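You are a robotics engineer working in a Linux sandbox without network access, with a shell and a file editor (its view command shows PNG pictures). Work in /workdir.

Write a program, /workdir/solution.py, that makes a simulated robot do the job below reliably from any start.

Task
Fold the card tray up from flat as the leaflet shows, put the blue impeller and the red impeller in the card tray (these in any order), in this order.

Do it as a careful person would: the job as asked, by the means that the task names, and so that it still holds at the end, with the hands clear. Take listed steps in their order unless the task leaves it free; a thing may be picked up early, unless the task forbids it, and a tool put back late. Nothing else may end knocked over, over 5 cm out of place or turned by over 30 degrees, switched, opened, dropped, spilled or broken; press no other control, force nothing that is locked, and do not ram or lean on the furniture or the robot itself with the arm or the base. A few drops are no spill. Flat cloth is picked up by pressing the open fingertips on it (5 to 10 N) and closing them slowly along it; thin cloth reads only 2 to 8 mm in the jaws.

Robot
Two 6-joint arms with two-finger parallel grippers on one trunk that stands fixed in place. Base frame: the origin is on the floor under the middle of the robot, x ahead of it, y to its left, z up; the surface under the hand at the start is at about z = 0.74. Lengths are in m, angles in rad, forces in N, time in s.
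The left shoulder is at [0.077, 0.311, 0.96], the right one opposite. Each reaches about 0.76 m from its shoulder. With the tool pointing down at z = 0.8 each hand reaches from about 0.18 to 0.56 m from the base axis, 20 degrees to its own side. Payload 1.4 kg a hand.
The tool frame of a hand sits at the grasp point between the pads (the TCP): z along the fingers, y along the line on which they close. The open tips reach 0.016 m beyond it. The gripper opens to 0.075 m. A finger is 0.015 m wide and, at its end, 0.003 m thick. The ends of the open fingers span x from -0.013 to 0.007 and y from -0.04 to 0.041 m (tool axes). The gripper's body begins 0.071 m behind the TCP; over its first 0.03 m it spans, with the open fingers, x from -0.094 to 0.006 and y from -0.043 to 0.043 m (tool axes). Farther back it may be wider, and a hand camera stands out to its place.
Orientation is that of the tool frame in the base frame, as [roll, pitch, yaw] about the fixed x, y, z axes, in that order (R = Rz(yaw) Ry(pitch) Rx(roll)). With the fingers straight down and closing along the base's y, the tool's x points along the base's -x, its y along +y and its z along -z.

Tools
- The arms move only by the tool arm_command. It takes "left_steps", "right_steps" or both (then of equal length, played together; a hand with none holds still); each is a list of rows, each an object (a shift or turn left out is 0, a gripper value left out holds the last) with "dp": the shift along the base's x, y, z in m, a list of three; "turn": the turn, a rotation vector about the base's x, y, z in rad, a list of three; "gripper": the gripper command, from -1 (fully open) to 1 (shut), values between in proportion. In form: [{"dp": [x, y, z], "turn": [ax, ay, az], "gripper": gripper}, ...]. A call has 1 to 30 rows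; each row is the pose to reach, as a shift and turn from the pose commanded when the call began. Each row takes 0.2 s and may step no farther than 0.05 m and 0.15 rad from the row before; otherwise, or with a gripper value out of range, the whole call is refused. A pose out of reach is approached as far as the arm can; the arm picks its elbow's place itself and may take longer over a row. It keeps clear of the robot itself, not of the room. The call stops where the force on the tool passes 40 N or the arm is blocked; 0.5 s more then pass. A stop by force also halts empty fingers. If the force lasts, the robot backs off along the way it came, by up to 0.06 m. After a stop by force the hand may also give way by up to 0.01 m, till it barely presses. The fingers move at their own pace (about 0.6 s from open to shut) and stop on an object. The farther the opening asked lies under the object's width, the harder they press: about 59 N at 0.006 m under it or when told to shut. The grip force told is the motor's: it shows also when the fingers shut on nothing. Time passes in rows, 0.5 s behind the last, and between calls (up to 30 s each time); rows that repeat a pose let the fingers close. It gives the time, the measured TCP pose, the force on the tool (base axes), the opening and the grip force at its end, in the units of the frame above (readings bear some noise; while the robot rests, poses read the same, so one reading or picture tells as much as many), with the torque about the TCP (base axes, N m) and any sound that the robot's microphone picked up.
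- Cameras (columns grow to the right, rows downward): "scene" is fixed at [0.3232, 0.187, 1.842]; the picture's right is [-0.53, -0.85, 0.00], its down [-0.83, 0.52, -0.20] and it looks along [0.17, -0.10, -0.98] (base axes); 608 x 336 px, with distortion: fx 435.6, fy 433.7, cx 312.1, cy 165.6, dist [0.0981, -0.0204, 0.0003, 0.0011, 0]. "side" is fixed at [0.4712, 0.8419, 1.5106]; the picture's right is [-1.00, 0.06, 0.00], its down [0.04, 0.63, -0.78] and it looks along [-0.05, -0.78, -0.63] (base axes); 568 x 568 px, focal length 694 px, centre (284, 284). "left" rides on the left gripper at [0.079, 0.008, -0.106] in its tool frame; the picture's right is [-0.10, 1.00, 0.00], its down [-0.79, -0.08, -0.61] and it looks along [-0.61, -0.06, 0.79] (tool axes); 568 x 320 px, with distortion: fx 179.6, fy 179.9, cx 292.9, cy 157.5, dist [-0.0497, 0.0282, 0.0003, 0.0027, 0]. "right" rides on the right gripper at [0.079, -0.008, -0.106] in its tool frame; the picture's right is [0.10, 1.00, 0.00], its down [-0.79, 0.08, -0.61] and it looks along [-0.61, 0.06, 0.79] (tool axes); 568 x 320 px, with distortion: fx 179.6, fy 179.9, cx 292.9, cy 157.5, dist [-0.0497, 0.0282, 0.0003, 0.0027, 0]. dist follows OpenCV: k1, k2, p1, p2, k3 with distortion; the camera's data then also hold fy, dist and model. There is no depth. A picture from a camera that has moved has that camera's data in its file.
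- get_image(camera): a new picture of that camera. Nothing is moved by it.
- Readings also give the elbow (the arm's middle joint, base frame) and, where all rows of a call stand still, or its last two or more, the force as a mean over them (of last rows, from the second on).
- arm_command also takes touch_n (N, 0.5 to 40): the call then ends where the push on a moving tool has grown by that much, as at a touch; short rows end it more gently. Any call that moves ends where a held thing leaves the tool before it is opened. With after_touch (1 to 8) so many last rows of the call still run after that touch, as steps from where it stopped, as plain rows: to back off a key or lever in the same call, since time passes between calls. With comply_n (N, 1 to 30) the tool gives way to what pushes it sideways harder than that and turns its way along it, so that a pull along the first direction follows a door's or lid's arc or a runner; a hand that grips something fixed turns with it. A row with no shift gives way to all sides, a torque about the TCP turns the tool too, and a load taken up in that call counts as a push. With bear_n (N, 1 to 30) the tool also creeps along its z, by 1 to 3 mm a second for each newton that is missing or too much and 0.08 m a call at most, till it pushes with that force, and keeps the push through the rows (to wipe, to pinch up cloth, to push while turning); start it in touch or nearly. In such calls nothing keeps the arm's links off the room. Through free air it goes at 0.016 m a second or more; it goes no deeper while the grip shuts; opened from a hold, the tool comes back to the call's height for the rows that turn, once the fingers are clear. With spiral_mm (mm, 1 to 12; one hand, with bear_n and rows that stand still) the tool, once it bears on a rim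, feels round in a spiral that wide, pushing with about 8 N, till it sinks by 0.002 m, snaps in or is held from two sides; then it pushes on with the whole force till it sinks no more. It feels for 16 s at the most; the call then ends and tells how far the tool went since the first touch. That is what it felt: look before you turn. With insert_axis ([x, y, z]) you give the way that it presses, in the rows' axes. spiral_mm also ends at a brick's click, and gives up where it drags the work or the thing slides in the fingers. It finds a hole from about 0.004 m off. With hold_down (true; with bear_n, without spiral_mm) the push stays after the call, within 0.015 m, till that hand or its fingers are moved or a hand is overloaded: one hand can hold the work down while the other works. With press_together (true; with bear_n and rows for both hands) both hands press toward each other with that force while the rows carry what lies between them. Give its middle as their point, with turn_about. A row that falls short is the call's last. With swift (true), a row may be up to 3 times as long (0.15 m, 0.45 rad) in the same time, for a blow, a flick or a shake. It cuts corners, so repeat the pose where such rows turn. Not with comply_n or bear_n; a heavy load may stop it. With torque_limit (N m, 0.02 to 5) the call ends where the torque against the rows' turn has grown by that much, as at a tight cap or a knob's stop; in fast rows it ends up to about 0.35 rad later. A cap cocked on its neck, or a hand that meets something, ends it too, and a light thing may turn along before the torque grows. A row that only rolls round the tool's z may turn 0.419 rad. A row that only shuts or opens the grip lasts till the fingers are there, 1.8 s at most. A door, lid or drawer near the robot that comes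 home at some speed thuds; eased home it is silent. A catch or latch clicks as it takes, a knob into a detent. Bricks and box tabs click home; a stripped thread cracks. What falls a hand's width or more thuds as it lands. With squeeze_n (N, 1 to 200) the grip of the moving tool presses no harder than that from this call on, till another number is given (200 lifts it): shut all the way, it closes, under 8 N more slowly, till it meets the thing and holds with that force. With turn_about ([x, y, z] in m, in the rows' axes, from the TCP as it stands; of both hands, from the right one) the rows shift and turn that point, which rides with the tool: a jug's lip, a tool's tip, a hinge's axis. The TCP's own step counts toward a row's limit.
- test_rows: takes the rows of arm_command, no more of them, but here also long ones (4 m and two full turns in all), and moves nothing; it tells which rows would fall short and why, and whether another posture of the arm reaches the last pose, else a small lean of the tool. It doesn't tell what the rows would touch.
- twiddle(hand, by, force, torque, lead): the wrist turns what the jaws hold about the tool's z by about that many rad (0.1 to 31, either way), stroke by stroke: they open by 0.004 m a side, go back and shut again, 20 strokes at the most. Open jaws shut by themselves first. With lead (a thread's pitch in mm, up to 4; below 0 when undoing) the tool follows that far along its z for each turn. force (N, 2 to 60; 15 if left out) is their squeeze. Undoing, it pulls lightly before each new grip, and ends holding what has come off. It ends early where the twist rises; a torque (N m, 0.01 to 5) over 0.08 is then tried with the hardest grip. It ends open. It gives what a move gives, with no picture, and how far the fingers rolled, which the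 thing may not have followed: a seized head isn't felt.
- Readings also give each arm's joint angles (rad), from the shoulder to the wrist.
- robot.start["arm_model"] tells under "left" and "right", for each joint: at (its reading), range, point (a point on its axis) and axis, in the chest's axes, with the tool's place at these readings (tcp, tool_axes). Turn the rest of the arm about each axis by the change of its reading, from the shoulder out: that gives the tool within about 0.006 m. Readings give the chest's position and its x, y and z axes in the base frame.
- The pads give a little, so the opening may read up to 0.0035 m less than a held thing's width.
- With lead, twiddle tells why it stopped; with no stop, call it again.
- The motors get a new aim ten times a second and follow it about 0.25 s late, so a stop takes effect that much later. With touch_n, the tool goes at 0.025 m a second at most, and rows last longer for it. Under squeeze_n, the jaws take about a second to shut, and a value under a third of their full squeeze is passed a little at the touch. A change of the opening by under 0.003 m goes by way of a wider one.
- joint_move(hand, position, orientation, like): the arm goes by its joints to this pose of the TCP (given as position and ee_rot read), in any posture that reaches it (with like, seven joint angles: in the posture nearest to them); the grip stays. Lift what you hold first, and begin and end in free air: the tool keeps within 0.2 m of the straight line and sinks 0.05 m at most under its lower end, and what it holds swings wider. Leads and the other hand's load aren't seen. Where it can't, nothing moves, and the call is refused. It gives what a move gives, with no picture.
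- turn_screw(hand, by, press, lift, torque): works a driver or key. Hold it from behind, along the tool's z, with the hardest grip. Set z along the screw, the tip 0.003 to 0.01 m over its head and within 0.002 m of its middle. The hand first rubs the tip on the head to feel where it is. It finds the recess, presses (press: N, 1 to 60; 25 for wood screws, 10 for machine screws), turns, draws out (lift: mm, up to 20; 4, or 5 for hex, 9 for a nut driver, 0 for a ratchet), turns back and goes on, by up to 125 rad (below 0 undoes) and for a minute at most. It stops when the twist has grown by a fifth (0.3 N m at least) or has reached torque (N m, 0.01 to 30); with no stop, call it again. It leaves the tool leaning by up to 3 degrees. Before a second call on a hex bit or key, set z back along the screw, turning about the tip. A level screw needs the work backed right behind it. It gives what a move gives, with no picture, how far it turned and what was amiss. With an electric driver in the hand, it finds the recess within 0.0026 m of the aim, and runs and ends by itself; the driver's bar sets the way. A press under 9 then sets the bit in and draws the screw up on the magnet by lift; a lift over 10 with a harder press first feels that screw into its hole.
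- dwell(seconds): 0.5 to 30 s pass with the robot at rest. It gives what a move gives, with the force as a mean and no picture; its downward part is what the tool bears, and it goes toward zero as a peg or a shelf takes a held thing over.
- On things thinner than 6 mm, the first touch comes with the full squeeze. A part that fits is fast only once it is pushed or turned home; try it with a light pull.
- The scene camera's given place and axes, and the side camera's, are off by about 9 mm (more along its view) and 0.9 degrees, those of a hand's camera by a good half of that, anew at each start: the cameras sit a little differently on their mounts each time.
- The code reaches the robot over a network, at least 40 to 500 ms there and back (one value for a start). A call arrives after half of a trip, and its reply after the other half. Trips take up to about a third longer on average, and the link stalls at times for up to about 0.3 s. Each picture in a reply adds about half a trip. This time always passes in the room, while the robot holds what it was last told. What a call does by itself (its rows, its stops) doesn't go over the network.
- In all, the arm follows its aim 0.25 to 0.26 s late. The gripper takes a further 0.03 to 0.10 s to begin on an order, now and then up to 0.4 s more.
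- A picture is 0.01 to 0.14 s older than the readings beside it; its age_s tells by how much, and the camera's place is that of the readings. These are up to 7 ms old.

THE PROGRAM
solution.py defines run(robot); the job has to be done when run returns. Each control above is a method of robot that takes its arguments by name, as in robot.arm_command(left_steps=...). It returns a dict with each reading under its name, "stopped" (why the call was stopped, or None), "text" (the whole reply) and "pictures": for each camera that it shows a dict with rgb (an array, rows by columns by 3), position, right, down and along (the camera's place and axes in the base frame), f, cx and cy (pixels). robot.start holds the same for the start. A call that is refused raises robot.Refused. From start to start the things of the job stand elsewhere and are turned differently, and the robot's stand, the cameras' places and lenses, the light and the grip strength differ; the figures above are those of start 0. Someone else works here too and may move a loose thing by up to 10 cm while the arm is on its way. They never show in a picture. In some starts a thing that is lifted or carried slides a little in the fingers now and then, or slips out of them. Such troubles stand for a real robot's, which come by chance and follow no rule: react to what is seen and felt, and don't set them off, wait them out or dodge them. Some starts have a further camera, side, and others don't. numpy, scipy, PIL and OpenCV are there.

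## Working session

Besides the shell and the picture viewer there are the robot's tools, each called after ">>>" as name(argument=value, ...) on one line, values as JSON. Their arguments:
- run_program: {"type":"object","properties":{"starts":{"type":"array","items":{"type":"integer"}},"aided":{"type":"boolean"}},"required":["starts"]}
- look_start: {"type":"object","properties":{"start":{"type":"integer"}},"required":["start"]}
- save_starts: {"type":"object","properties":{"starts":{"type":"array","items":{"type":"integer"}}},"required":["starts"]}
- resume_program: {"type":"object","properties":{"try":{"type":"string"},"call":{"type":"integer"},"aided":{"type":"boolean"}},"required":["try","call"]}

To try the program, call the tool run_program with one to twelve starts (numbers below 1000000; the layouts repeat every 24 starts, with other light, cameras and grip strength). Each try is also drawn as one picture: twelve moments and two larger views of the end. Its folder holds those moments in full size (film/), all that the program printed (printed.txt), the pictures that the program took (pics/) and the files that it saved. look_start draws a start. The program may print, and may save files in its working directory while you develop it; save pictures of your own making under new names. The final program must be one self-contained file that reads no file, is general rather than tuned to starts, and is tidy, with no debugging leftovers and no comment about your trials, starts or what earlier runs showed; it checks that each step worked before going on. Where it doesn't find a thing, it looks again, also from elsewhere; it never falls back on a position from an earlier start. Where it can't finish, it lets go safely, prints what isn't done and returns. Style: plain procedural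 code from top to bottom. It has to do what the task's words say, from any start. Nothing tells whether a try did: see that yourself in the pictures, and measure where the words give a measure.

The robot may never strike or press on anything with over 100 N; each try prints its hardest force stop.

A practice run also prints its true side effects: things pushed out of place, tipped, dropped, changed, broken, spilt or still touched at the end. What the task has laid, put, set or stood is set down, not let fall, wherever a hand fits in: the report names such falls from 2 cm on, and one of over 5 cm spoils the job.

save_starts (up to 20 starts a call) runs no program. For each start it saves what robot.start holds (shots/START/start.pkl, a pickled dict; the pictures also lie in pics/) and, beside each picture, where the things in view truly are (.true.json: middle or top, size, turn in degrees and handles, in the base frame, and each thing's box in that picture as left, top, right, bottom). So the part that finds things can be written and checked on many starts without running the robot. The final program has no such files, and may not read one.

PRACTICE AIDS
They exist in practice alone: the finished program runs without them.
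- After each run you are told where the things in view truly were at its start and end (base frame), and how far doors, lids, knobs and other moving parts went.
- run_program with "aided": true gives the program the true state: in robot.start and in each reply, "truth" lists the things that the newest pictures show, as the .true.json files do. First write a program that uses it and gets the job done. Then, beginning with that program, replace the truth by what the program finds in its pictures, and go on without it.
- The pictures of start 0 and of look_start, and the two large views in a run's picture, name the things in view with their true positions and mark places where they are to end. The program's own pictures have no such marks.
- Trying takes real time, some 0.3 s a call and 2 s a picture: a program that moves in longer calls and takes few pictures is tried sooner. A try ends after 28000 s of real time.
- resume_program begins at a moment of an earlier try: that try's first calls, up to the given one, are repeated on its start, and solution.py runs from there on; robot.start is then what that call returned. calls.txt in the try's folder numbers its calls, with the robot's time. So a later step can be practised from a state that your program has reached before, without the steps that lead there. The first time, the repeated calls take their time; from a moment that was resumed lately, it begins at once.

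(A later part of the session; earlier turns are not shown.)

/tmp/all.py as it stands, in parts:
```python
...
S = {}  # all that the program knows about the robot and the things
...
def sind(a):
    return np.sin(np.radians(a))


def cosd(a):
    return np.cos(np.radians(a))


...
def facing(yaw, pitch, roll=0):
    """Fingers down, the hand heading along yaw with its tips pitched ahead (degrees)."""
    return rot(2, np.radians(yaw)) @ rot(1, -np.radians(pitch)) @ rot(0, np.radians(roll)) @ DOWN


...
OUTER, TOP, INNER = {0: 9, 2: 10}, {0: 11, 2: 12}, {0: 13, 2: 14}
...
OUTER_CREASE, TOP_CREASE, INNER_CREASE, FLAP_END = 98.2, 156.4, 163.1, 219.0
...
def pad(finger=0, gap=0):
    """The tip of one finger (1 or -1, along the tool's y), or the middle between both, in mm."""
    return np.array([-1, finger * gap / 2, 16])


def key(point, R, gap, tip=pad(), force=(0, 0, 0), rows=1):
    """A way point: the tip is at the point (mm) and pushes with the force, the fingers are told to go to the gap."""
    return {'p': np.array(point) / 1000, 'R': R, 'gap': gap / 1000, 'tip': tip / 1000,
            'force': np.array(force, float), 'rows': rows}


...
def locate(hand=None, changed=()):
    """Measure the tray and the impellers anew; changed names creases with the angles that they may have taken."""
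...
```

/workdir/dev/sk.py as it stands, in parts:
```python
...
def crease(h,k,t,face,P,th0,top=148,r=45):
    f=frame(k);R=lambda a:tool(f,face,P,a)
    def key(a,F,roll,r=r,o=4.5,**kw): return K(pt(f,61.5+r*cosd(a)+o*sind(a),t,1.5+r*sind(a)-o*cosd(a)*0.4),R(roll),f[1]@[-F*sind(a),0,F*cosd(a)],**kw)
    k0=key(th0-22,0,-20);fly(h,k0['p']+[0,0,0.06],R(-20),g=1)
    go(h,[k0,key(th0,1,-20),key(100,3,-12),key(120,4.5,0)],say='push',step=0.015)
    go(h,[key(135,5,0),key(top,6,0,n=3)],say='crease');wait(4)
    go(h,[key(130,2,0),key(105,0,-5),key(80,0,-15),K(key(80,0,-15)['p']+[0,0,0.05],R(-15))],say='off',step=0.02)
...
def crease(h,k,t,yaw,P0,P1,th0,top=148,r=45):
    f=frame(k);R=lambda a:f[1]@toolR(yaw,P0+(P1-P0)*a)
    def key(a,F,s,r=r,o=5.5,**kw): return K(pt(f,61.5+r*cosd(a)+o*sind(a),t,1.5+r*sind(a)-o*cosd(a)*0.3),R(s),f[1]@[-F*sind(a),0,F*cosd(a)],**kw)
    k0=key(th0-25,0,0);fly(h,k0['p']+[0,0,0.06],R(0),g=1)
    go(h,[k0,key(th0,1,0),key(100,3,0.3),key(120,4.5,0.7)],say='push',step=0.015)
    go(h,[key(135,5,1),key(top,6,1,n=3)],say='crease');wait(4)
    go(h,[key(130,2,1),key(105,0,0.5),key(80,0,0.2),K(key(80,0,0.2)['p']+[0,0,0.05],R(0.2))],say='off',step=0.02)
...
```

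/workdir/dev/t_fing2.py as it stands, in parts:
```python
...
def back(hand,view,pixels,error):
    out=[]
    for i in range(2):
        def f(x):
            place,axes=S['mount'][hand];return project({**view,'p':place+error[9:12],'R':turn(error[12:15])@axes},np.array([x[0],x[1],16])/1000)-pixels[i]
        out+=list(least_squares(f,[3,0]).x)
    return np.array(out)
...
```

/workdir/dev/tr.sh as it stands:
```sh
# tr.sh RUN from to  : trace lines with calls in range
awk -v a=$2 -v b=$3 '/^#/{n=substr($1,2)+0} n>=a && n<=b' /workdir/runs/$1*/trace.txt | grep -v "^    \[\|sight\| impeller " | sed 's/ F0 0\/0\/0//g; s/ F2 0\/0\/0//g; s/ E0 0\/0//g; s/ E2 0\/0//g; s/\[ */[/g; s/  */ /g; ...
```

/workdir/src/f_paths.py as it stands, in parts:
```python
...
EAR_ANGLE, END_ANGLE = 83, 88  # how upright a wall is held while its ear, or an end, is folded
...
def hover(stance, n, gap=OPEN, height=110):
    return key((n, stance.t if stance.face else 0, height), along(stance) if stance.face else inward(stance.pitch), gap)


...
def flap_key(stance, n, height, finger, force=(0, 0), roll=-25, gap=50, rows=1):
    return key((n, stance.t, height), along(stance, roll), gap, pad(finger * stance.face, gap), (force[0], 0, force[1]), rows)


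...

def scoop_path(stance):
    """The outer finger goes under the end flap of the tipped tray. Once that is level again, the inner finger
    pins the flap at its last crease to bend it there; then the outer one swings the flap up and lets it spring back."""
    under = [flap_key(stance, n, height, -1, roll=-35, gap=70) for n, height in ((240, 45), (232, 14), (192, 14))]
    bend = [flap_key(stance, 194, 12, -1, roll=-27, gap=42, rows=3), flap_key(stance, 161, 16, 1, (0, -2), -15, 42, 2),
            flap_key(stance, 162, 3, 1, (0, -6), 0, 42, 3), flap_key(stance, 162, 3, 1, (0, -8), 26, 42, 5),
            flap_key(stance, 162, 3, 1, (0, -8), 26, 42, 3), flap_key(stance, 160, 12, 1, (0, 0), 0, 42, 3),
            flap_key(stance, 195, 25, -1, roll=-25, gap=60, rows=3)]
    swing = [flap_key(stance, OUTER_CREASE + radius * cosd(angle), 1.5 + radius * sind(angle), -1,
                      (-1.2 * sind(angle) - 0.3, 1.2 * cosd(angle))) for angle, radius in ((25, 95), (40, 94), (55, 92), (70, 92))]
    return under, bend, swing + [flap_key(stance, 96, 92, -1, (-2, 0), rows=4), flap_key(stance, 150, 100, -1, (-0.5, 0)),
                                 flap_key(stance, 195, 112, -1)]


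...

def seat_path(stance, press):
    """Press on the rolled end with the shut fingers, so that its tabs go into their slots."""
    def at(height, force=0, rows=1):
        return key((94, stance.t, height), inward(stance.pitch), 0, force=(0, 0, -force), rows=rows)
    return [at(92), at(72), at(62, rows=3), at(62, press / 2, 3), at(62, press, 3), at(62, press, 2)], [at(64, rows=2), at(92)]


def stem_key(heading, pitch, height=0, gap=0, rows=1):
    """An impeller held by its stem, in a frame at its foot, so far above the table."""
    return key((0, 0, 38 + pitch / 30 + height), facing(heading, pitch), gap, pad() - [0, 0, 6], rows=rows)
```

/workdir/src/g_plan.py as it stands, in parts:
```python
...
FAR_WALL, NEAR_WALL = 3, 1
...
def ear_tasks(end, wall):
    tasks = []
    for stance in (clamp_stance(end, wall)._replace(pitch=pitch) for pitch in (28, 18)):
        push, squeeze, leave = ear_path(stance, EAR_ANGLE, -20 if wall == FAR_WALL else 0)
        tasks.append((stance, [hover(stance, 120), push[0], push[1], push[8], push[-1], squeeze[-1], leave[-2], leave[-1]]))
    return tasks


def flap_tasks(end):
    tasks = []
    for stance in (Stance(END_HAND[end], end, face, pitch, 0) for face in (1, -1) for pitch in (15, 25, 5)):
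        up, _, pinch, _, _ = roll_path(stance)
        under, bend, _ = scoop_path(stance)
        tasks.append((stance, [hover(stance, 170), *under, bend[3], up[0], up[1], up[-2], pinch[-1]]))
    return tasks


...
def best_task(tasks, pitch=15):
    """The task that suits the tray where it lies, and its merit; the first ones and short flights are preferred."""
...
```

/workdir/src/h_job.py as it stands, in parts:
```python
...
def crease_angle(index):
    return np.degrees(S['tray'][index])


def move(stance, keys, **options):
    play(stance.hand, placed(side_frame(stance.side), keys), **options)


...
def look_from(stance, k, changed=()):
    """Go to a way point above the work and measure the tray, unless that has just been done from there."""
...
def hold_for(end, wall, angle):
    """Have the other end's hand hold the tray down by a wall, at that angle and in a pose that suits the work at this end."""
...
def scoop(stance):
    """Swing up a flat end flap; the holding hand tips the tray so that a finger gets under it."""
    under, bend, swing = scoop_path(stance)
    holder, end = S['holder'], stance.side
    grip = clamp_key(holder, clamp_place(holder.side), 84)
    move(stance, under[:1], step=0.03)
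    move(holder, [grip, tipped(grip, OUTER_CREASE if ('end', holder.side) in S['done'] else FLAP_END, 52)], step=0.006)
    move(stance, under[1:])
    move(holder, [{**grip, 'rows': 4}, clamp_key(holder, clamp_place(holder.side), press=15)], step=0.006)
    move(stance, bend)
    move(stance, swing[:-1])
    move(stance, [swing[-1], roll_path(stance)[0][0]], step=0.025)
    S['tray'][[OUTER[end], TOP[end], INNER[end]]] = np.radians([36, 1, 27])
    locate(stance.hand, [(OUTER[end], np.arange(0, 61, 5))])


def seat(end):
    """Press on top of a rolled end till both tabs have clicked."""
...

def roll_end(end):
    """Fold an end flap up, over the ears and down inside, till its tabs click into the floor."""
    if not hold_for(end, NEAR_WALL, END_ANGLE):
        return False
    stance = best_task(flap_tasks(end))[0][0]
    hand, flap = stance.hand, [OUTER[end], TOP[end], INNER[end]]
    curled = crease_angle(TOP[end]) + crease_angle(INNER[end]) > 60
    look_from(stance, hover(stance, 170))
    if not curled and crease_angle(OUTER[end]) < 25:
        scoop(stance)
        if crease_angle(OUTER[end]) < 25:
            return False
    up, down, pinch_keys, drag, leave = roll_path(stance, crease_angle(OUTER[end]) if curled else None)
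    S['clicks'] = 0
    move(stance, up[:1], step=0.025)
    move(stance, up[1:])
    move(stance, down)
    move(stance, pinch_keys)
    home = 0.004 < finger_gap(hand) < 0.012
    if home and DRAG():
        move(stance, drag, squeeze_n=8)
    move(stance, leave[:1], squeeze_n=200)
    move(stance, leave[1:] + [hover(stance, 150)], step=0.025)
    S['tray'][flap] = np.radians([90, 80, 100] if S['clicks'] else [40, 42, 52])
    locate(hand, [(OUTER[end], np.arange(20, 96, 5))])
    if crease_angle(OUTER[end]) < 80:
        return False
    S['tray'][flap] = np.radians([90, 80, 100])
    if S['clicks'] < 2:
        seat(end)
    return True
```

```bash
cd /workdir; python3 - <<'E'
s=open('src/f_paths.py').read()
i=s.index('def scoop_path');j=s.index('def seat_path')
s=s[:i]+'''def swing_key(stance, angle, radius, roll=-25, gap=50):
    """The outer finger bears on the end flap from below, so far from the flap's crease."""
    return flap_key(stance, OUTER_CREASE + radius * cosd(angle), 1.5 + radius * sind(angle), -1,
                    (-1.2 * sind(angle) - 0.3, 1.2 * cosd(angle)), roll, gap)


def scoop_path(stance):
    """The outer finger goes under the end flap of the tipped tray; then it swings the flap up and lets it spring back."""
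    under = [flap_key(stance, n, height, -1, roll=-35, gap=70) for n, height in ((240, 45), (232, 14), (192, 14))]
    swing = [swing_key(stance, angle, radius) for angle, radius in ((25, 95), (40, 94), (55, 92), (70, 92))]
    return under, swing + [flap_key(stance, 96, 92, -1, (-2, 0), rows=4), flap_key(stance, 150, 100, -1, (-0.5, 0)),
                           flap_key(stance, 195, 112, -1), flap_key(stance, 214, 112, 1)]


def roll_path(stance, curled):
    """Bring the end flap up, over the ears and down inside with the inner finger.

    A flap that is curled from an earlier attempt is raised by the outer finger instead."""
    if curled:
        up = [flap_key(stance, n, height, -1, roll=-35, gap=70) for n, height in ((185, 80), (172, 20), (142, 18))]
        up += [swing_key(stance, angle, 45, -35, 70) for angle in (40, 60, 80, 90)]
        return up + [flap_key(stance, 98, 46, -1, (-2.5, 0), roll, gap, 3) for roll, gap in ((-35, 55), (-18, 46), (-4, 44))]
    return [flap_key(stance, 214, 112, 1), flap_key(stance, 210, 58, 1), flap_key(stance, 172, 66, 1, (-0.8, 0)),
            flap_key(stance, 135, 86, 1, (-1.6, 0.4)), flap_key(stance, 100, 93, 1, (-2, 0)),
            flap_key(stance, 78, 87, 1, (-3, -1.2)), flap_key(stance, 63, 71, 1, (-1.2, -2.8)),
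            flap_key(stance, 58, 52, 1, (-1.2, -2), -14, rows=3), flap_key(stance, 60, 37, 1, (-2, -1.8), -5, 50, 3)]


def tuck_path(stance):
    """Pinch the rolled end twice over: leaning in, which lifts the tabs over the floor, then downward, into their slots."""
    def at(n, height, roll, gap, force=(0, 0), rows=3, shut=False):
        return {**flap_key(stance, n, height, 1, force, roll, gap, rows), 'gap': 0 if shut else gap / 1000}

    lean = [at(67, 27, 6, 48, (-1, -1)), at(75, 22, 15, 40), at(80, 22, 15, 30, rows=5)]
    lift = [at(86, 23, 10, 18, rows=5, shut=True), at(89.5, 24, 0, 9, rows=5, shut=True)]
    ease = [at(76, 24, -4, 24, rows=5), at(76, 18, -6, 22, (-1, -2), 4)]
    sink = [at(83, 15, -3, 15, (0, -3), 5), at(89.5, 15, 0, 9, (0, -3), 5, True)]
    return lean, lift, ease, sink, [at(79, 16, 0, 30), at(79, 85, 0, 30, rows=1)]


'''+s[j:]
s=s.replace("key((0, 0, 38 + pitch / 30 + height), facing(heading, pitch), gap, pad() - [0, 0, 6], rows=rows)","key((0, 0, 39 + pitch / 25 + height), facing(heading, pitch), gap, pad() - [0, 0, 7], rows=rows)")
open('src/f_paths.py','w').write(s)
s=open('src/g_plan.py').read()
i=s.index("        up, _, pinch, _, _ = roll_path");j=s.index("    return tasks",i)
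s=s[:i]+'''        under, roll, (lean, lift, *_) = scoop_path(stance)[0], roll_path(stance, False), tuck_path(stance)
        tasks.append((stance, [hover(stance, 170), *under, roll[0], roll[1], roll[5], lean[-1], lift[-1]]))
'''+s[j:]
open('src/g_plan.py','w').write(s)
s=open('src/h_job.py').read()
s=s.replace("under, bend, swing = scoop","under, swing = scoop").replace('''    move(stance, bend)
    move(stance, swing[:-1])
    move(stance, [swing[-1], roll_path(stance)[0][0]], step=0.025)
    S['tray'][[OUTER[end], TOP[end], INNER[end]]] = np.radians([36, 1, 27])
''','''    move(stance, swing)
    S['tray'][OUTER[end]] = np.radians(38)
''')
i=s.index('def roll_end')
s=s[:i]+'''def roll_end(end):
    """Fold an end flap up, over the ears and down inside, till its tabs click into the floor."""
    if not hold_for(end, NEAR_WALL, END_ANGLE):
        return False
    stance = best_task(flap_tasks(end))[0][0]
    hand, flap = stance.hand, [OUTER[end], TOP[end], INNER[end]]
    look_from(stance, hover(stance, 170))
    if crease_angle(OUTER[end]) < 80:
        curled = crease_angle(TOP[end]) + crease_angle(INNER[end]) > 60
        if not curled and crease_angle(OUTER[end]) < 25:
            scoop(stance)
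            if crease_angle(OUTER[end]) < 25:
                return False
        roll, (lean, lift, ease, sink, leave) = roll_path(stance, curled), tuck_path(stance)
        move(stance, roll[:1], step=0.025)
        move(stance, roll[1:])
        S['tray'][flap], S['clicks'] = np.radians([50, 54, 60]), 0
        move(stance, lean)
        move(stance, lift)
        for _ in range(2):
            if S['clicks'] < 2:
                move(stance, ease)
                move(stance, sink)
        move(stance, leave[:1])
        move(stance, leave[1:] + [hover(stance, 150)], step=0.025)
        locate(hand, [(flap, FLAP_SHAPES)])
        if crease_angle(OUTER[end]) < 80:
            return False
    if S['clicks'] < 2:
        seat(end)
    return S['clicks'] >= 2 or S['tried']['end', end] > 2
'''
open('src/h_job.py','w').write(s)
E
bash dev/tr.sh 042_start10 80 175 200 | grep -v "fly\|best_pose" | sed 's/ | true.*\(W [0-9?-]*.[0-9?-]*\).*/ |\1/' | cut -c1-150
```

```text
#80 t152 r [0 61 3] err [-5 -3 -1] F [1 -3 -16] gap 47.6/6 @382,48,86.8 W 75/0
#81 t154 r [0 61 40] err [0 -6 -8] F [-2 3 6] gap 74.6/0 @385,49,86.8 W 36/0
#82 t155 r [0 80 110] err [0 -7 -9] F [-3 3 7] gap 74.6/0 @385,49,86.8 W 36/0
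#85 t155 LOOK @391,39,84.8 W 36/0 |W 36/0
#85 t155 ==== -> True
#85 t155 ==== STEP fetch
#92 t168 LOOK @390,37,84.9 W 36/0 |W 36/0
#93 t170 l [0 133 69] err [-1 -1 3] F [0 -1 -2] gap 46.0/0 @385,49,86.8 W 36/0
#94 t172 l [0 107 35] err [0 1 -2] F [0 0 1] gap 46.0/0 @385,49,86.8 W 36/0
#95 t174 l [0 85 55] err [-1 3 -1] F [0 0 -5] gap 6.6/6 @388,48,87.7 W 58/0
#95 t174 TROUBLE the left hand does not hold the wall ['crease_wall', 'pinch', 'check_gap']
#99 t181 LOOK @405,35,85.2 W 36/0 |W ?/?
#99 t181 ==== STEP fetch
#103 t187 LOOK @405,33,84.9 W 36/0 |W 36/0
#104 t189 l [0 133 69] err [-1 -1 2] F [0 0 -1] gap 46.0/0 @400,47,86.8 W 36/0
#105 t191 l [0 107 35] err [2 1 -2] F [0 1 3] gap 46.0/0 @400,47,86.8 W 36/0
 ** ['stopped in row 6 (left hand): the held thing left the tool; the commanded pose is now the measured one']
#107 t194 l [0 84 55] err [-1 -1 1] F [0 0 -5] gap 2.2/40 @401,43,86.2 W 68/1
#108 t196 l [0 62 1] err [-2 -3 1] F [0 0 -1] gap 2.2/40 @402,42,86.2 W 79/1
#109 t198 l slide to [2 61 1] err [-3 -4 2] F [0 0 -2] gap 2.2/40 @403,42,85.9 W 79/1
#110 t199 l [0 62 1] err [-1 -3 4] F [0 0 -1] gap 2.2/40 @404,47,86.8 W 68/1
#111 t202 l slide to [21 69 1] err [-1 -5 4] F [0 0 -1] gap 2.2/40 @395,50,71.3 W 67/1
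#112 t203 l [0 62 1] err [-1 -5 4] F [0 1 0] gap 50.4/0 @405,47,71.6 W 42/1
#113 t205 l [0 80 110] err [2 5 -3] F [0 0 1] gap 75.0/0 @405,47,71.6 W 42/1
#116 t205 LOOK @412,36,69.7 W 42/1 |W 42/1
#116 t205 ==== -> True
#116 t205 ==== STEP ('up', 3)
#123 t217 LOOK @409,32,69.6 W 42/1 |W 42/1
#124 t219 r [0 -125 15] err [0 -1 -1] F [0 0 0] gap 74.6/0 @405,47,71.6 W 42/1 F0 0/0/?
#125 t221 r [0 -80 2] err [-1 -1 0] F [0 0 -16] gap 74.4/0 @405,47,71.6 W 42/1 F0 0/0/?
#126 t222 r [0 -83 2] err [-1 -1 0] F [0 0 -16] gap 65.2/6 @407,47,71.7 W 42/1 F0 0/0/?
 ** ['stopped in row 12 (right hand): the arm was blocked (hand on something outside); the commanded pose is now the measured one']
#127 t226 TROUBLE stopped in row 12 (right hand): the arm was blocked (hand on something outside); the commanded pose is now the measured one ['raise_
#132 t234 LOOK @410,35,69.8 W 42/1 |W ?/?
#132 t234 ==== STEP ('up', 3)
#136 t240 LOOK @408,32,69.5 W 42/8 |W 42/8
#137 t242 r [0 -126 22] err [-1 0 -5] F [0 0 1] gap 75.0/0 @405,48,71.4 W 42/8 F0 0/0/?
#138 t244 r [0 -81 2] err [-2 0 0] F [0 0 -16] gap 74.8/0 @405,48,71.4 W 42/8 F0 0/0/?
#139 t245 r [0 -84 2] err [-2 1 0] F [1 0 -17] gap 64.4/1 @407,47,71.6 W 42/8 F0 0/0/?
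 ** ['stopped in row 12 (right hand): the arm was blocked (hand on something outside); the commanded pose is now the measured one']
#140 t249 TROUBLE stopped in row 12 (right hand): the arm was blocked (hand on something outside); the commanded pose is now the measured one ['raise_
#145 t257 LOOK @410,34,69.5 W 42/8 |W ?/?
#145 t257 ==== STEP ('up', 3)
#149 t262 LOOK @408,32,69.3 W 42/24 |W 42/24
#150 t264 r [0 -124 38] err [0 0 -2] F [0 0 0] gap 74.8/0 @404,47,71.3 W 42/24 F0 0/0/?
#151 t266 r [0 -79 2] err [-1 0 0] F [0 0 -16] gap 74.4/0 @404,47,71.3 W 42/24 F0 0/0/?
#152 t268 r [0 -82 2] err [-2 1 0] F [1 0 -17] gap 62.0/6 @408,46,71.0 W 42/25 F0 0/0/?
 ** ['stopped in row 12 (right hand): the arm was blocked (hand on something outside); the commanded pose is now the measured one']
#153 t271 TROUBLE stopped in row 12 (right hand): the arm was blocked (hand on something outside); the commanded pose is now the measured one ['raise_
#158 t280 LOOK @409,36,69.5 W 42/24 |W ?/?
#158 t280 ==== STEP ('up', 3)
#162 t285 LOOK @408,33,69.2 W 42/36 |W 42/36
#162 t285 ==== -> True
#162 t285 ==== STEP ('wall', 3)
#166 t288 LOOK @410,32,69.1 W 42/36 |W 42/36
#167 t291 r [-45 -132 70] err [-2 0 -2] F [0 0 0] gap 46.0/0 @405,48,71.3 W 42/36 F0 0/0/?
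 ** ['stopped in row 5 (right hand): the force on the tool passed its limit at 40 N (the readings are from after the stop); the commanded pose is now 
#168 t292 TROUBLE stopped in row 5 (right hand): the force on the tool passed its limit at 40 N (the readings are from after the stop); the commanded 
#173 t300 LOOK @410,35,69.5 W 42/36 |W ?/?
#173 t300 ==== STEP ('wall', 3)
```

```bash
cd /workdir; ls; wc -l src/*.py; cat src/a_kin.py
```

```text
bak
dev
mont.py
pics
runs
shots
solution.py
src
start0
v
  165 src/a_kin.py
  274 src/b_card.py
  124 src/c_map.py
  203 src/d_motion.py
  200 src/e_look.py
  161 src/f_paths.py
  162 src/g_plan.py
  266 src/h_job.py
  137 src/i_impeller.py
   83 src/y_run.py
  182 src/z_debug.py
 1957 total
"""Fold the card tray as the leaflet shows, then put both impellers into it.

Lengths are in metres and angles in radians, except in the hand paths, which
are written in millimetres and degrees in the frame of one side of the tray.
"""
import collections
import itertools
import re

import cv2
import numpy as np
from scipy.ndimage import map_coordinates
from scipy.optimize import least_squares
from scipy.spatial.transform import Rotation

HANDS = ('left', 'right')
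COLOURS = ('blue', 'red')
OTHER = {'left': 'right', 'right': 'left'}
TABLE = 0.74
UP = np.array([0.0, 0.0, 1.0])

S = {}  # all that the program knows about the robot and the things


class Trouble(Exception):
    """A step did not go as it should."""


# ---------------------------------------------------------------- the arms

SHOULDER = {'left': np.array([0.06, 0.3, 0.96]), 'right': np.array([0.06, -0.3, 0.96])}
UPPER_ARM, FOREARM, FOREARM_BEND = 0.264, np.hypot(0.245, 0.06), np.arctan2(0.06, 0.245)
LINKS = np.array([[0, 0, 0], [0.02, 0, 0], [0, 0, 0.264], [0.245, 0, 0.06], [0, 0, -0.074], [0, 0, 0]])
AXES = (2, 1, 1, 1, 0, 2)
ZERO = np.array([0, 0, np.pi / 2, np.pi / 2, 0, 0])
WRIST = np.array([-0.044, 0, -0.1663])  # in the tool frame
DOWN = np.diag([-1.0, 1.0, -1.0])
LOW = np.array([-2.5, -1.5359, 0.0349, -1.5359, -1.5359, -2.0595])
HIGH = np.array([2.5, 2.0595, 3.0543, 1.5359, 1.5359, 2.0595])
STIFFNESS = np.array([80, 80, 80, 10, 10, 10.0])
STICTION = np.array([0.005, 0.015, 0.010, 0.009, 0.008, 0.008])
SAG = np.array([0, 0.0007, 0.0003, 0.009, 0.009, 0])  # bending that the motors don't read, rad per N m
MASSES = ((1, (0, 0, 0.13), 1.47), (2, (0.12, 0, 0.055), 0.98), (3, (0, 0, -0.05), 0.47),
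          (4, (0, 0, -0.01), 0.4), (5, (0, 0, -0.07), 0.7))
# Errors of an arm: joint offsets, place of its foot, shift and turn of its camera, share of sag.
ARM_ERROR = np.array([0.02] * 3 + [0.035] * 3 + [0.003] * 3 + [0.005, 0.004, 0.006] + [0.008] * 3 + [0.3])


def sind(a):
    return np.sin(np.radians(a))


def cosd(a):
    return np.cos(np.radians(a))


def unit(v):
    return v / (np.linalg.norm(v, axis=-1, keepdims=True) + 1e-12)


def rot(axis, angle):
    c, s = np.cos(angle), np.sin(angle)
    i, j = (axis + 1) % 3, (axis + 2) % 3
    R = np.zeros(np.shape(angle) + (3, 3))
    R[..., axis, axis], R[..., i, i], R[..., j, j], R[..., i, j], R[..., j, i] = 1, c, c, -s, s
    return R


def turn(vector):
    return Rotation.from_rotvec(vector).as_matrix()


def turn_between(R0, R1):
    return Rotation.from_matrix(R1 @ np.swapaxes(R0, -1, -2)).as_rotvec()


def apply(R, v):
    return (R @ np.asarray(v, float)[..., None])[..., 0]


def facing(yaw, pitch, roll=0):
    """Fingers down, the hand heading along yaw with its tips pitched ahead (degrees)."""
    return rot(2, np.radians(yaw)) @ rot(1, -np.radians(pitch)) @ rot(0, np.radians(roll)) @ DOWN


def links(hand, q):
    """Place and axes of each joint, and last of the tool."""
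    p, R, frames = SHOULDER[hand], np.eye(3), []
    for j in range(6):
        p = p + R @ LINKS[j]
        R = R @ rot(AXES[j], q[..., j] - ZERO[j])
        frames.append((p, R))
    return frames + [(p - R @ DOWN @ WRIST, R @ DOWN)]


def solve(hand, p, R):
    """Joint angles for a tool pose, and the length that the arm has to spare."""
    w = p + R @ WRIST - SHOULDER[hand]
    yaw = np.arctan2(w[..., 1], w[..., 0])
    M = rot(2, -yaw) @ R @ DOWN
    pitch = np.arctan2(M[..., 0, 2], M[..., 2, 2])
    r = np.hypot(w[..., 0], w[..., 1]) - 0.02 + 0.074 * np.sin(pitch)
    z = w[..., 2] + 0.074 * np.cos(pitch)
    d = np.hypot(r, z)
    lift = np.arctan2(r, z) - np.arccos(np.clip((UPPER_ARM**2 + d * d - FOREARM**2) / (2 * UPPER_ARM * d), -1, 1))
    elbow = np.arccos(np.clip((d * d - UPPER_ARM**2 - FOREARM**2) / (2 * UPPER_ARM * FOREARM), -1, 1)) + FOREARM_BEND
    q = [yaw, lift, elbow, pitch - lift - elbow + np.pi,
         -np.arcsin(np.clip(M[..., 1, 2], -1, 1)), np.arctan2(M[..., 1, 0], M[..., 1, 1])]
    return np.stack(q, -1), UPPER_ARM + FOREARM - d


def jacobian(hand, q, tip):
    frames = links(hand, q)
    point = frames[6][0] + frames[6][1] @ tip
    return np.array([np.cross(R[:, axis], point - p) for (p, R), axis in zip(frames, AXES)]).T


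def joint_error(hand, q, error):
    """How far the joints truly stand from their readings."""
    frames = links(hand, q)
    weight = np.zeros(q.shape)
    for link, centre, mass in MASSES:
        for j in range(1, min(link, 4) + 1):
            lever = frames[link][0] + frames[link][1] @ centre - frames[j][0]
            axis = frames[j][1][..., AXES[j]]
            weight[..., j] += 9.81 * mass * (axis[..., 1] * lever[..., 0] - axis[..., 0] * lever[..., 1])
    return error[:6] + (1 + error[15]) * SAG * weight


def true_pose(hand, q, error=None):
    error = S['error'][hand] if error is None else error
    p, R = links(hand, q + joint_error(hand, q, error))[6]
    return p + error[6:9], R


def true_joints(hand, p, R):
    """The readings at which the tool truly has this pose."""
    error = S['error'][hand]
    q, spare = solve(hand, p - error[6:9], R)
    q = q - joint_error(hand, q, error)
    if np.any(spare < 0) or np.any(q < LOW) or np.any(q > HIGH):
        raise Trouble(f'the {hand} hand cannot reach there')
    return q


def read_pose(hand, reply):
    return np.array(reply[hand + '_position']), Rotation.from_euler('xyz', reply[hand + '_ee_rot']).as_matrix()


def hand_balls(p, R, gap):
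    """Balls that cover a hand: their middles and radii."""
    balls = np.array([[-2, 0, 10, 7], [-2, 0, 10, 7], [-20, 6, -30, 22], [-20, -6, -30, 22],
                      [-84, 36, -83, 14], [-84, -36, -83, 14], [-4, 36, -83, 14], [-4, -36, -83, 14],
                      [82, 0, -110, 20], [-44, 0, -120, 42], [-44, 0, -180, 45]]) / 1000
    opening = np.multiply.outer(gap, np.outer([0.5, -0.5, 0.5, -0.5] + [0] * 7, [0, 1, 0]))
    return p[..., None, :] + (balls[:, :3] + opening) @ np.swapaxes(R, -1, -2), balls[:, 3]


def arm_balls(hand, q, gap):
    frames = links(hand, q)
    middles, radii = hand_balls(*true_pose(hand, q), gap)
    arm = np.concatenate([np.linspace(frames[j][0], frames[j + 1][0], n) for j, n in ((1, 7), (2, 7), (3, 2))])
    return np.concatenate([middles, arm]), np.concatenate([radii, np.full(len(arm), 0.05)])
```

```bash
cd /workdir; cat src/b_card.py
```

```text
# ---------------------------------------------------------------- the card and the cameras
# The sides of the tray are numbered 0 to 3; 0 and 2 are its ends. In the frame
# of a side, n points out of the tray and t along that side. The tray's state
# is one vector: x, y and yaw, then the angle of each crease.

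WALL = {1: 3, 3: 4}
EAR = {(0, 1): 5, (0, -1): 6, (2, 1): 7, (2, -1): 8}  # by end, and by the sign of t
OUTER, TOP, INNER = {0: 9, 2: 10}, {0: 11, 2: 12}, {0: 13, 2: 14}
HALF_WIDTH, WALL_HEIGHT, EAR_CREASE = 61.5, 58.0, 94.9  # mm
OUTER_CREASE, TOP_CREASE, INNER_CREASE, FLAP_END = 98.2, 156.4, 163.1, 219.0


def side_axes(side):
    return rot(2, side * np.pi / 2)


def card_panels():
    """For each panel: its parent, a point and the axis of its crease, and its flat outline."""
    def panel(parent, side, outline):
        corners = np.c_[outline, np.zeros(len(outline))] @ side_axes(side).T / 1000
        return parent, corners[0], side_axes(side) @ [0, -1, 0], corners

    def strip(n0, t0, n1, t1):
        return [(n0, -t0), (n1, -t1), (n1, t1), (n0, t0)]

    panels = {2: panel(None, 0, strip(-OUTER_CREASE, HALF_WIDTH, OUTER_CREASE, HALF_WIDTH))}
    for side, index in WALL.items():
        panels[index] = panel(2, side, strip(HALF_WIDTH, EAR_CREASE, HALF_WIDTH + WALL_HEIGHT, EAR_CREASE))
    ear = np.array([(EAR_CREASE, 63.5), (152.5, 64.5), (152.5, 101), (127.5, 115.2), (EAR_CREASE, 117.7)])
    for (end, sign), index in EAR.items():
        panels[index] = panel(WALL[(end + sign) % 4], end, (ear * [1, sign])[::sign])
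    for end in (0, 2):
        panels[OUTER[end]] = panel(2, end, strip(OUTER_CREASE, 62.7, TOP_CREASE, 62.7))
        panels[TOP[end]] = panel(OUTER[end], end, strip(TOP_CREASE, 59.3, INNER_CREASE, 59.1))
        panels[INNER[end]] = panel(TOP[end], end, strip(INNER_CREASE, 59.1, FLAP_END, 55.7))
    return panels


def card_rim():
    """Points along the panels' edges: panel, flat place, outward normal, and whether it is a cut edge."""
    rim = []
    for index, (_, _, _, corners) in PANELS.items():
        for edge, (a, b) in enumerate(zip(corners, np.roll(corners, -1, 0))):
            count = int(np.linalg.norm(b - a) / 0.006)
            for point in np.linspace(a, b, count + 2)[1:-1]:
                tab = abs(point[0]) > 0.218 and 0.017 < abs(point[1]) < 0.047
                cut = index != 2 and edge < len(corners) - 1 and not (index in WALL.values() and edge != 1)
                if not tab:
                    rim.append((index, point, unit(np.cross(b - a, UP)), cut))
    return [np.array(column) for column in zip(*rim)]


PANELS = card_panels()
RIM_PANEL, RIM_POINT, RIM_NORMAL, RIM_CUT = card_rim()


def panel_frames(tray):
    R, p = np.zeros((15, 3, 3)), np.zeros((15, 3))
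    for index, (parent, point, axis, _) in PANELS.items():
        if parent is None:
            R[index], p[index] = rot(2, tray[2]), (tray[0], tray[1], TABLE + 0.0015)
        else:
            R[index] = R[parent] @ rot(int(abs(axis[1]) > 0.5), axis.sum() * tray[index])
            p[index] = p[parent] + (R[parent] - R[index]) @ point
    return R, p


def rim_points(tray, flat=RIM_POINT, panel=RIM_PANEL):
    R, p = panel_frames(tray)
    return apply(R[panel], flat) + p[panel]


def first_hit(tray, eye, points):
    """Where the rays from the eye first meet the card, as a share of the way to the points."""
    R, p = panel_frames(tray)
    first = np.full(len(points), np.inf)
    for index, (_, _, _, corners) in PANELS.items():
        start, way = (eye - p[index]) @ R[index], (points - eye) @ R[index]
        share = -start[2] / np.where(abs(way[:, 2]) < 1e-9, 1e-9, way[:, 2])
        normals = unit(np.cross(np.roll(corners, -1, 0) - corners, UP))
        inside = ((start + way * share[:, None]) @ normals.T < (corners * normals).sum(1) + 0.0012).all(1)
        first = np.where(inside & (share > 0), np.minimum(first, share), first)
    return first


def project(view, points):
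    local = (points - view['p']) @ view['R']
    depth = np.maximum(local[..., 2], 1e-3)
    x, y = local[..., 0] / depth, local[..., 1] / depth
    k1, k2, p1, p2, k3 = view['dist']
    r2 = np.minimum(x * x + y * y, 4)
    gain = 1 + r2 * (k1 + r2 * (k2 + r2 * k3))
    return np.stack([x * gain + 2 * p1 * x * y + p2 * (r2 + 2 * x * x),
                     y * gain + p1 * (r2 + 2 * y * y) + 2 * p2 * x * y], -1) * view['f'] + view['c']


def sample(image, pixels, outside=0.0):
    return map_coordinates(image, [pixels[..., 1], pixels[..., 0]], order=1, cval=outside)


def shifted(view, change):
    return {**view, 'p': view['p'] + change[:3], 'R': turn(change[3:6]) @ view['R']}


def camera_pose(hand, q, error):
    p, R = true_pose(hand, q, error)
    place, axes = S['mount'][hand]
    return p + R @ (place + error[9:12]), R @ turn(error[12:15]) @ axes


def picture_pose(picture):
    axes = np.array([picture['right'], picture['down'], picture['along']]).T
    return np.array(picture['position'], float), Rotation.from_matrix(axes).as_matrix()


def paint_hull(mask, view, points, value=0):
    points = points[(points - view['p']) @ view['R'][:, 2] > 0.01]
    if len(points) > 2:
        cv2.fillConvexPoly(mask, cv2.convexHull(np.clip(project(view, points), -5000, 5000).astype(np.int32)), value)


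def box_points(xs, ys, zs):
    return np.array(list(itertools.product(xs, ys, zs)), float)


def unhidden(view, camera):
    """Mask of the pixels that the robot does not cover."""
    mask = np.ones(view['rgb'].shape[:2], np.uint8)
    for hand in HANDS:
        p, R = true_pose(hand, S['now'][hand])
        y = finger_gap(hand) * 500
        for sign in (1, -1):
            finger = np.r_[box_points((-9, 8), (y - 2, y + 5), [18]), box_points((-60, 9), (y - 2, y + 25), [-55])]
            paint_hull(mask, view, p + finger * [1, sign, 1] @ R.T / 1000)
        paint_hull(mask, view, p + box_points((-97, 9), (-52, 52), (-55, -135)) @ R.T / 1000)
        if hand != camera:
            middles, radii = arm_balls(hand, S['now'][hand], 0)
            for middle, radius in zip(middles[8:], radii[8:]):
                paint_hull(mask, view, middle + 1.25 * radius * unit(box_points(*[(-1, 0, 1)] * 3)))
    if camera not in HANDS:
        paint_hull(mask, view, box_points((-0.16, 0.16), (-0.41, 0.41), (0.76, 0.83)))
    return cv2.erode(mask, np.ones((7, 7), np.uint8), borderValue=0).astype(np.float32)


def make_view(camera, picture):
    """A picture with the camera's corrected pose and the colour planes used below."""
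    p, R = picture_pose(picture)
    view = {'p': p, 'R': R, 'rgb': np.asarray(picture['rgb']), 'c': np.array([picture['cx'], picture['cy']]),
            'f': np.array([picture['f'], picture.get('fy', picture['f'])]), 'dist': picture.get('dist', [0] * 5)}
    if camera in HANDS:
        place, axes = S['mount'][camera]
        view['q'] = solve(camera, p - R @ axes.T @ place, R @ axes.T)[0]
        view['p'], view['R'] = camera_pose(camera, view['q'], S['error'][camera])
    else:
        view = shifted(view, S['error'][camera])
    view['log'] = np.log(cv2.GaussianBlur(view['rgb'].astype(np.float32), (0, 0), 0.6) + 6)
    view['tan'] = view['log'][..., 0] - view['log'][..., 2]
    view['free'] = unhidden(view, camera)
    return view


def contour(view, tray):
    """The card's visible edges: rim index, flat place, way outward, and whether the table lies behind."""
    R, p = panel_frames(tray)
    R, p = R[RIM_PANEL], p[RIM_PANEL]
    normal, face = apply(R, RIM_NORMAL), R[:, :, 2]
    ray = apply(R, RIM_POINT) + p - view['p']
    out = unit(np.cross(np.cross(normal, face), ray))
    out *= np.sign((out * normal).sum(1))[:, None]
    flat = RIM_POINT + 0.0015 * np.sign((out * face).sum(1))[:, None] * UP
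    points = apply(R, flat) + p
    far = np.linalg.norm(ray, axis=1)
    reach = np.maximum(0.005, 2.5 * far / view['f'][0])[:, None]
    behind = first_hit(tray, view['p'], points + out * reach)
    seen = (np.minimum(behind, first_hit(tray, view['p'], points + out * 0.002)) > 1 - 0.004 / far)
    seen &= ray @ view['R'][:, 2] > 0.03
    return np.flatnonzero(seen), flat[seen], out[seen], np.isinf(behind[seen])


def profiles(view, plane, points, out, offsets):
    """Values across the edges at these pixel offsets, with the edges' pixels and normals."""
    pixels = project(view, points)
    along = unit(project(view, points + 0.001 * unit(np.cross(out, points - view['p']))) - pixels)
    normal = along[:, ::-1] * [1, -1]
    normal *= np.sign(((project(view, points + 0.001 * out) - pixels) * normal).sum(1))[:, None]
    spots = pixels[:, None] + normal[:, None] * offsets[:, None]
    values = sum(sample(plane, spots + step * along[:, None]) for step in (-1, 0, 1)) / 3
    return values, sample(view['free'], spots) > 0.99, pixels, normal


def search_tray(view, tray, xs, ys, yaws):
    """The pose on this grid at which the card's outline has most tan inside and least outside."""
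    index, flat, out, bare = contour(view, tray)
    points = rim_points(tray, flat, RIM_PANEL[index])[bare][::3] - [tray[0], tray[1], 0]
    out = out[bare][::3] * 0.013
    tan = cv2.GaussianBlur(view['tan'], (0, 0), 0.004 * view['f'][0] / (view['p'][2] - TABLE))
    places = box_points(xs, ys, [0])
    best = (-np.inf, tray[:3])
    for yaw in yaws:
        spin = rot(2, yaw - tray[2]).T
        inner, outer = (project(view, places[:, None] + (points + sign * out) @ spin) for sign in (-1, 1))
        weight = sample(view['free'], inner) * sample(view['free'], outer)
        score = (np.clip(sample(tan, inner) - sample(tan, outer), -0.25, 0.25) * weight).mean(1)
        if score.max() > best[0]:
            best = (score.max(), np.r_[places[score.argmax(), :2], yaw])
    return np.r_[best[1], tray[3:]]


def match_edges(view, tray, width):
    """Look for the card's outline within so many pixels of where it is expected.

    Gives the rim's flat places and panels, the pixels found and the edges' normals, and how many were expected."""
    index, flat, out, bare = contour(view, tray)
    flat, panel, out = flat[bare], RIM_PANEL[index][bare], out[bare]
    offsets = np.arange(-width - 2, width + 2.1, 0.5)
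    tan, clear, pixels, normal = profiles(view, view['tan'], rim_points(tray, flat, panel), out, offsets)
    expected = clear[:, abs(offsets) <= 3].all(1)
    drop = (tan[:, :-4] - tan[:, 4:]) * (clear[:, :-4] & clear[:, 4:])
    offsets, rows = offsets[2:-2], np.arange(len(drop))
    peak = np.clip(np.argmax(drop * np.exp(-0.5 * (offsets / width)**2), 1), 1, len(offsets) - 2)
    a, b, c = drop[rows, peak - 1], drop[rows, peak], drop[rows, peak + 1]
    found = offsets[peak] + 0.25 * np.clip((a - c) / np.minimum(a - 2 * b + c, -1e-6), -2, 2)
    good = expected & (b > 0.07)
    return flat[good], panel[good], (pixels + normal * found[:, None])[good], normal[good], expected.sum()


def fit_outline(views, tray, spread, widths=(14, 10, 7, 5, 3, 3)):
    """Fit the tray's state and the cameras' pose, each within its spread, to the card's outline.

    Gives the state, the cameras' change, the information on that change, and
    the share of the expected outline that was found."""
    def misfit(x):
        R, p = panel_frames(x[:15])
        return np.concatenate([((project(shifted(view, x[15:]), apply(R[panel], flat) + p[panel]) - target) * normal).sum(1)
                               for view, (flat, panel, target, normal, _) in zip(views, edges)])

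    free = np.flatnonzero(spread > 0)
    start = np.r_[tray, np.zeros(6)]
    x = start.copy()
    for width in widths:
        edges = [match_edges(shifted(view, x[15:]), x[:15], width) for view in views]
        miss = misfit(x)
        if len(miss) < 20:
            return tray, np.zeros(6), np.zeros((6, 6)), 0.0
        J = np.stack([(misfit(x + 1e-5 * np.eye(21)[j]) - miss) / 1e-5 for j in free], 1)
        for _ in range(3):
            weight = 1 / (1 + (miss / max(0.6, width / 5))**2)
            information = J.T @ (J * weight[:, None])
            x[free] -= np.linalg.solve(information + np.diag(spread[free]**-2.0),
                                       J.T @ (weight * miss) + (x - start)[free] / spread[free]**2)
            miss = misfit(x)
    return x[:15], x[15:], information[-6:, -6:], (abs(miss) < 1.3).sum() / max(sum(edge[4] for edge in edges), 60)


def scan_crease(view, tray, index, degrees):
    """The angle of one crease at which the cut edges beyond it show best in the picture."""
    moving = [index] + [child for child, panel in PANELS.items() if panel[0] == index]
    moving += [child for child, panel in PANELS.items() if panel[0] in moving[1:]]
    scores = []
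    for angle in degrees:
        trial = tray.copy()
        trial[index] = np.radians(angle)
        rim, flat, out, bare = contour(view, trial)
        own = np.isin(RIM_PANEL[rim], moving) & RIM_CUT[rim]
        points = rim_points(trial, flat[own], RIM_PANEL[rim][own])
        offsets = np.arange(-2.0, 2.1)
        tan, clear, _, _ = profiles(view, view['tan'], points, out[own], offsets)
        light = profiles(view, view['log'][..., 1], points, out[own], offsets)[0]
        edge = np.where(bare[own], (tan[:, :3] - tan[:, 2:]).max(1), abs(light[:, :3] - light[:, 2:]).max(1))
        clear = clear.all(1)
        scores.append((np.clip(edge, 0, 0.2) - 0.06)[clear].sum() / (clear.sum() + 6))
    return np.radians(degrees[int(np.argmax(scores))]), max(scores)
```

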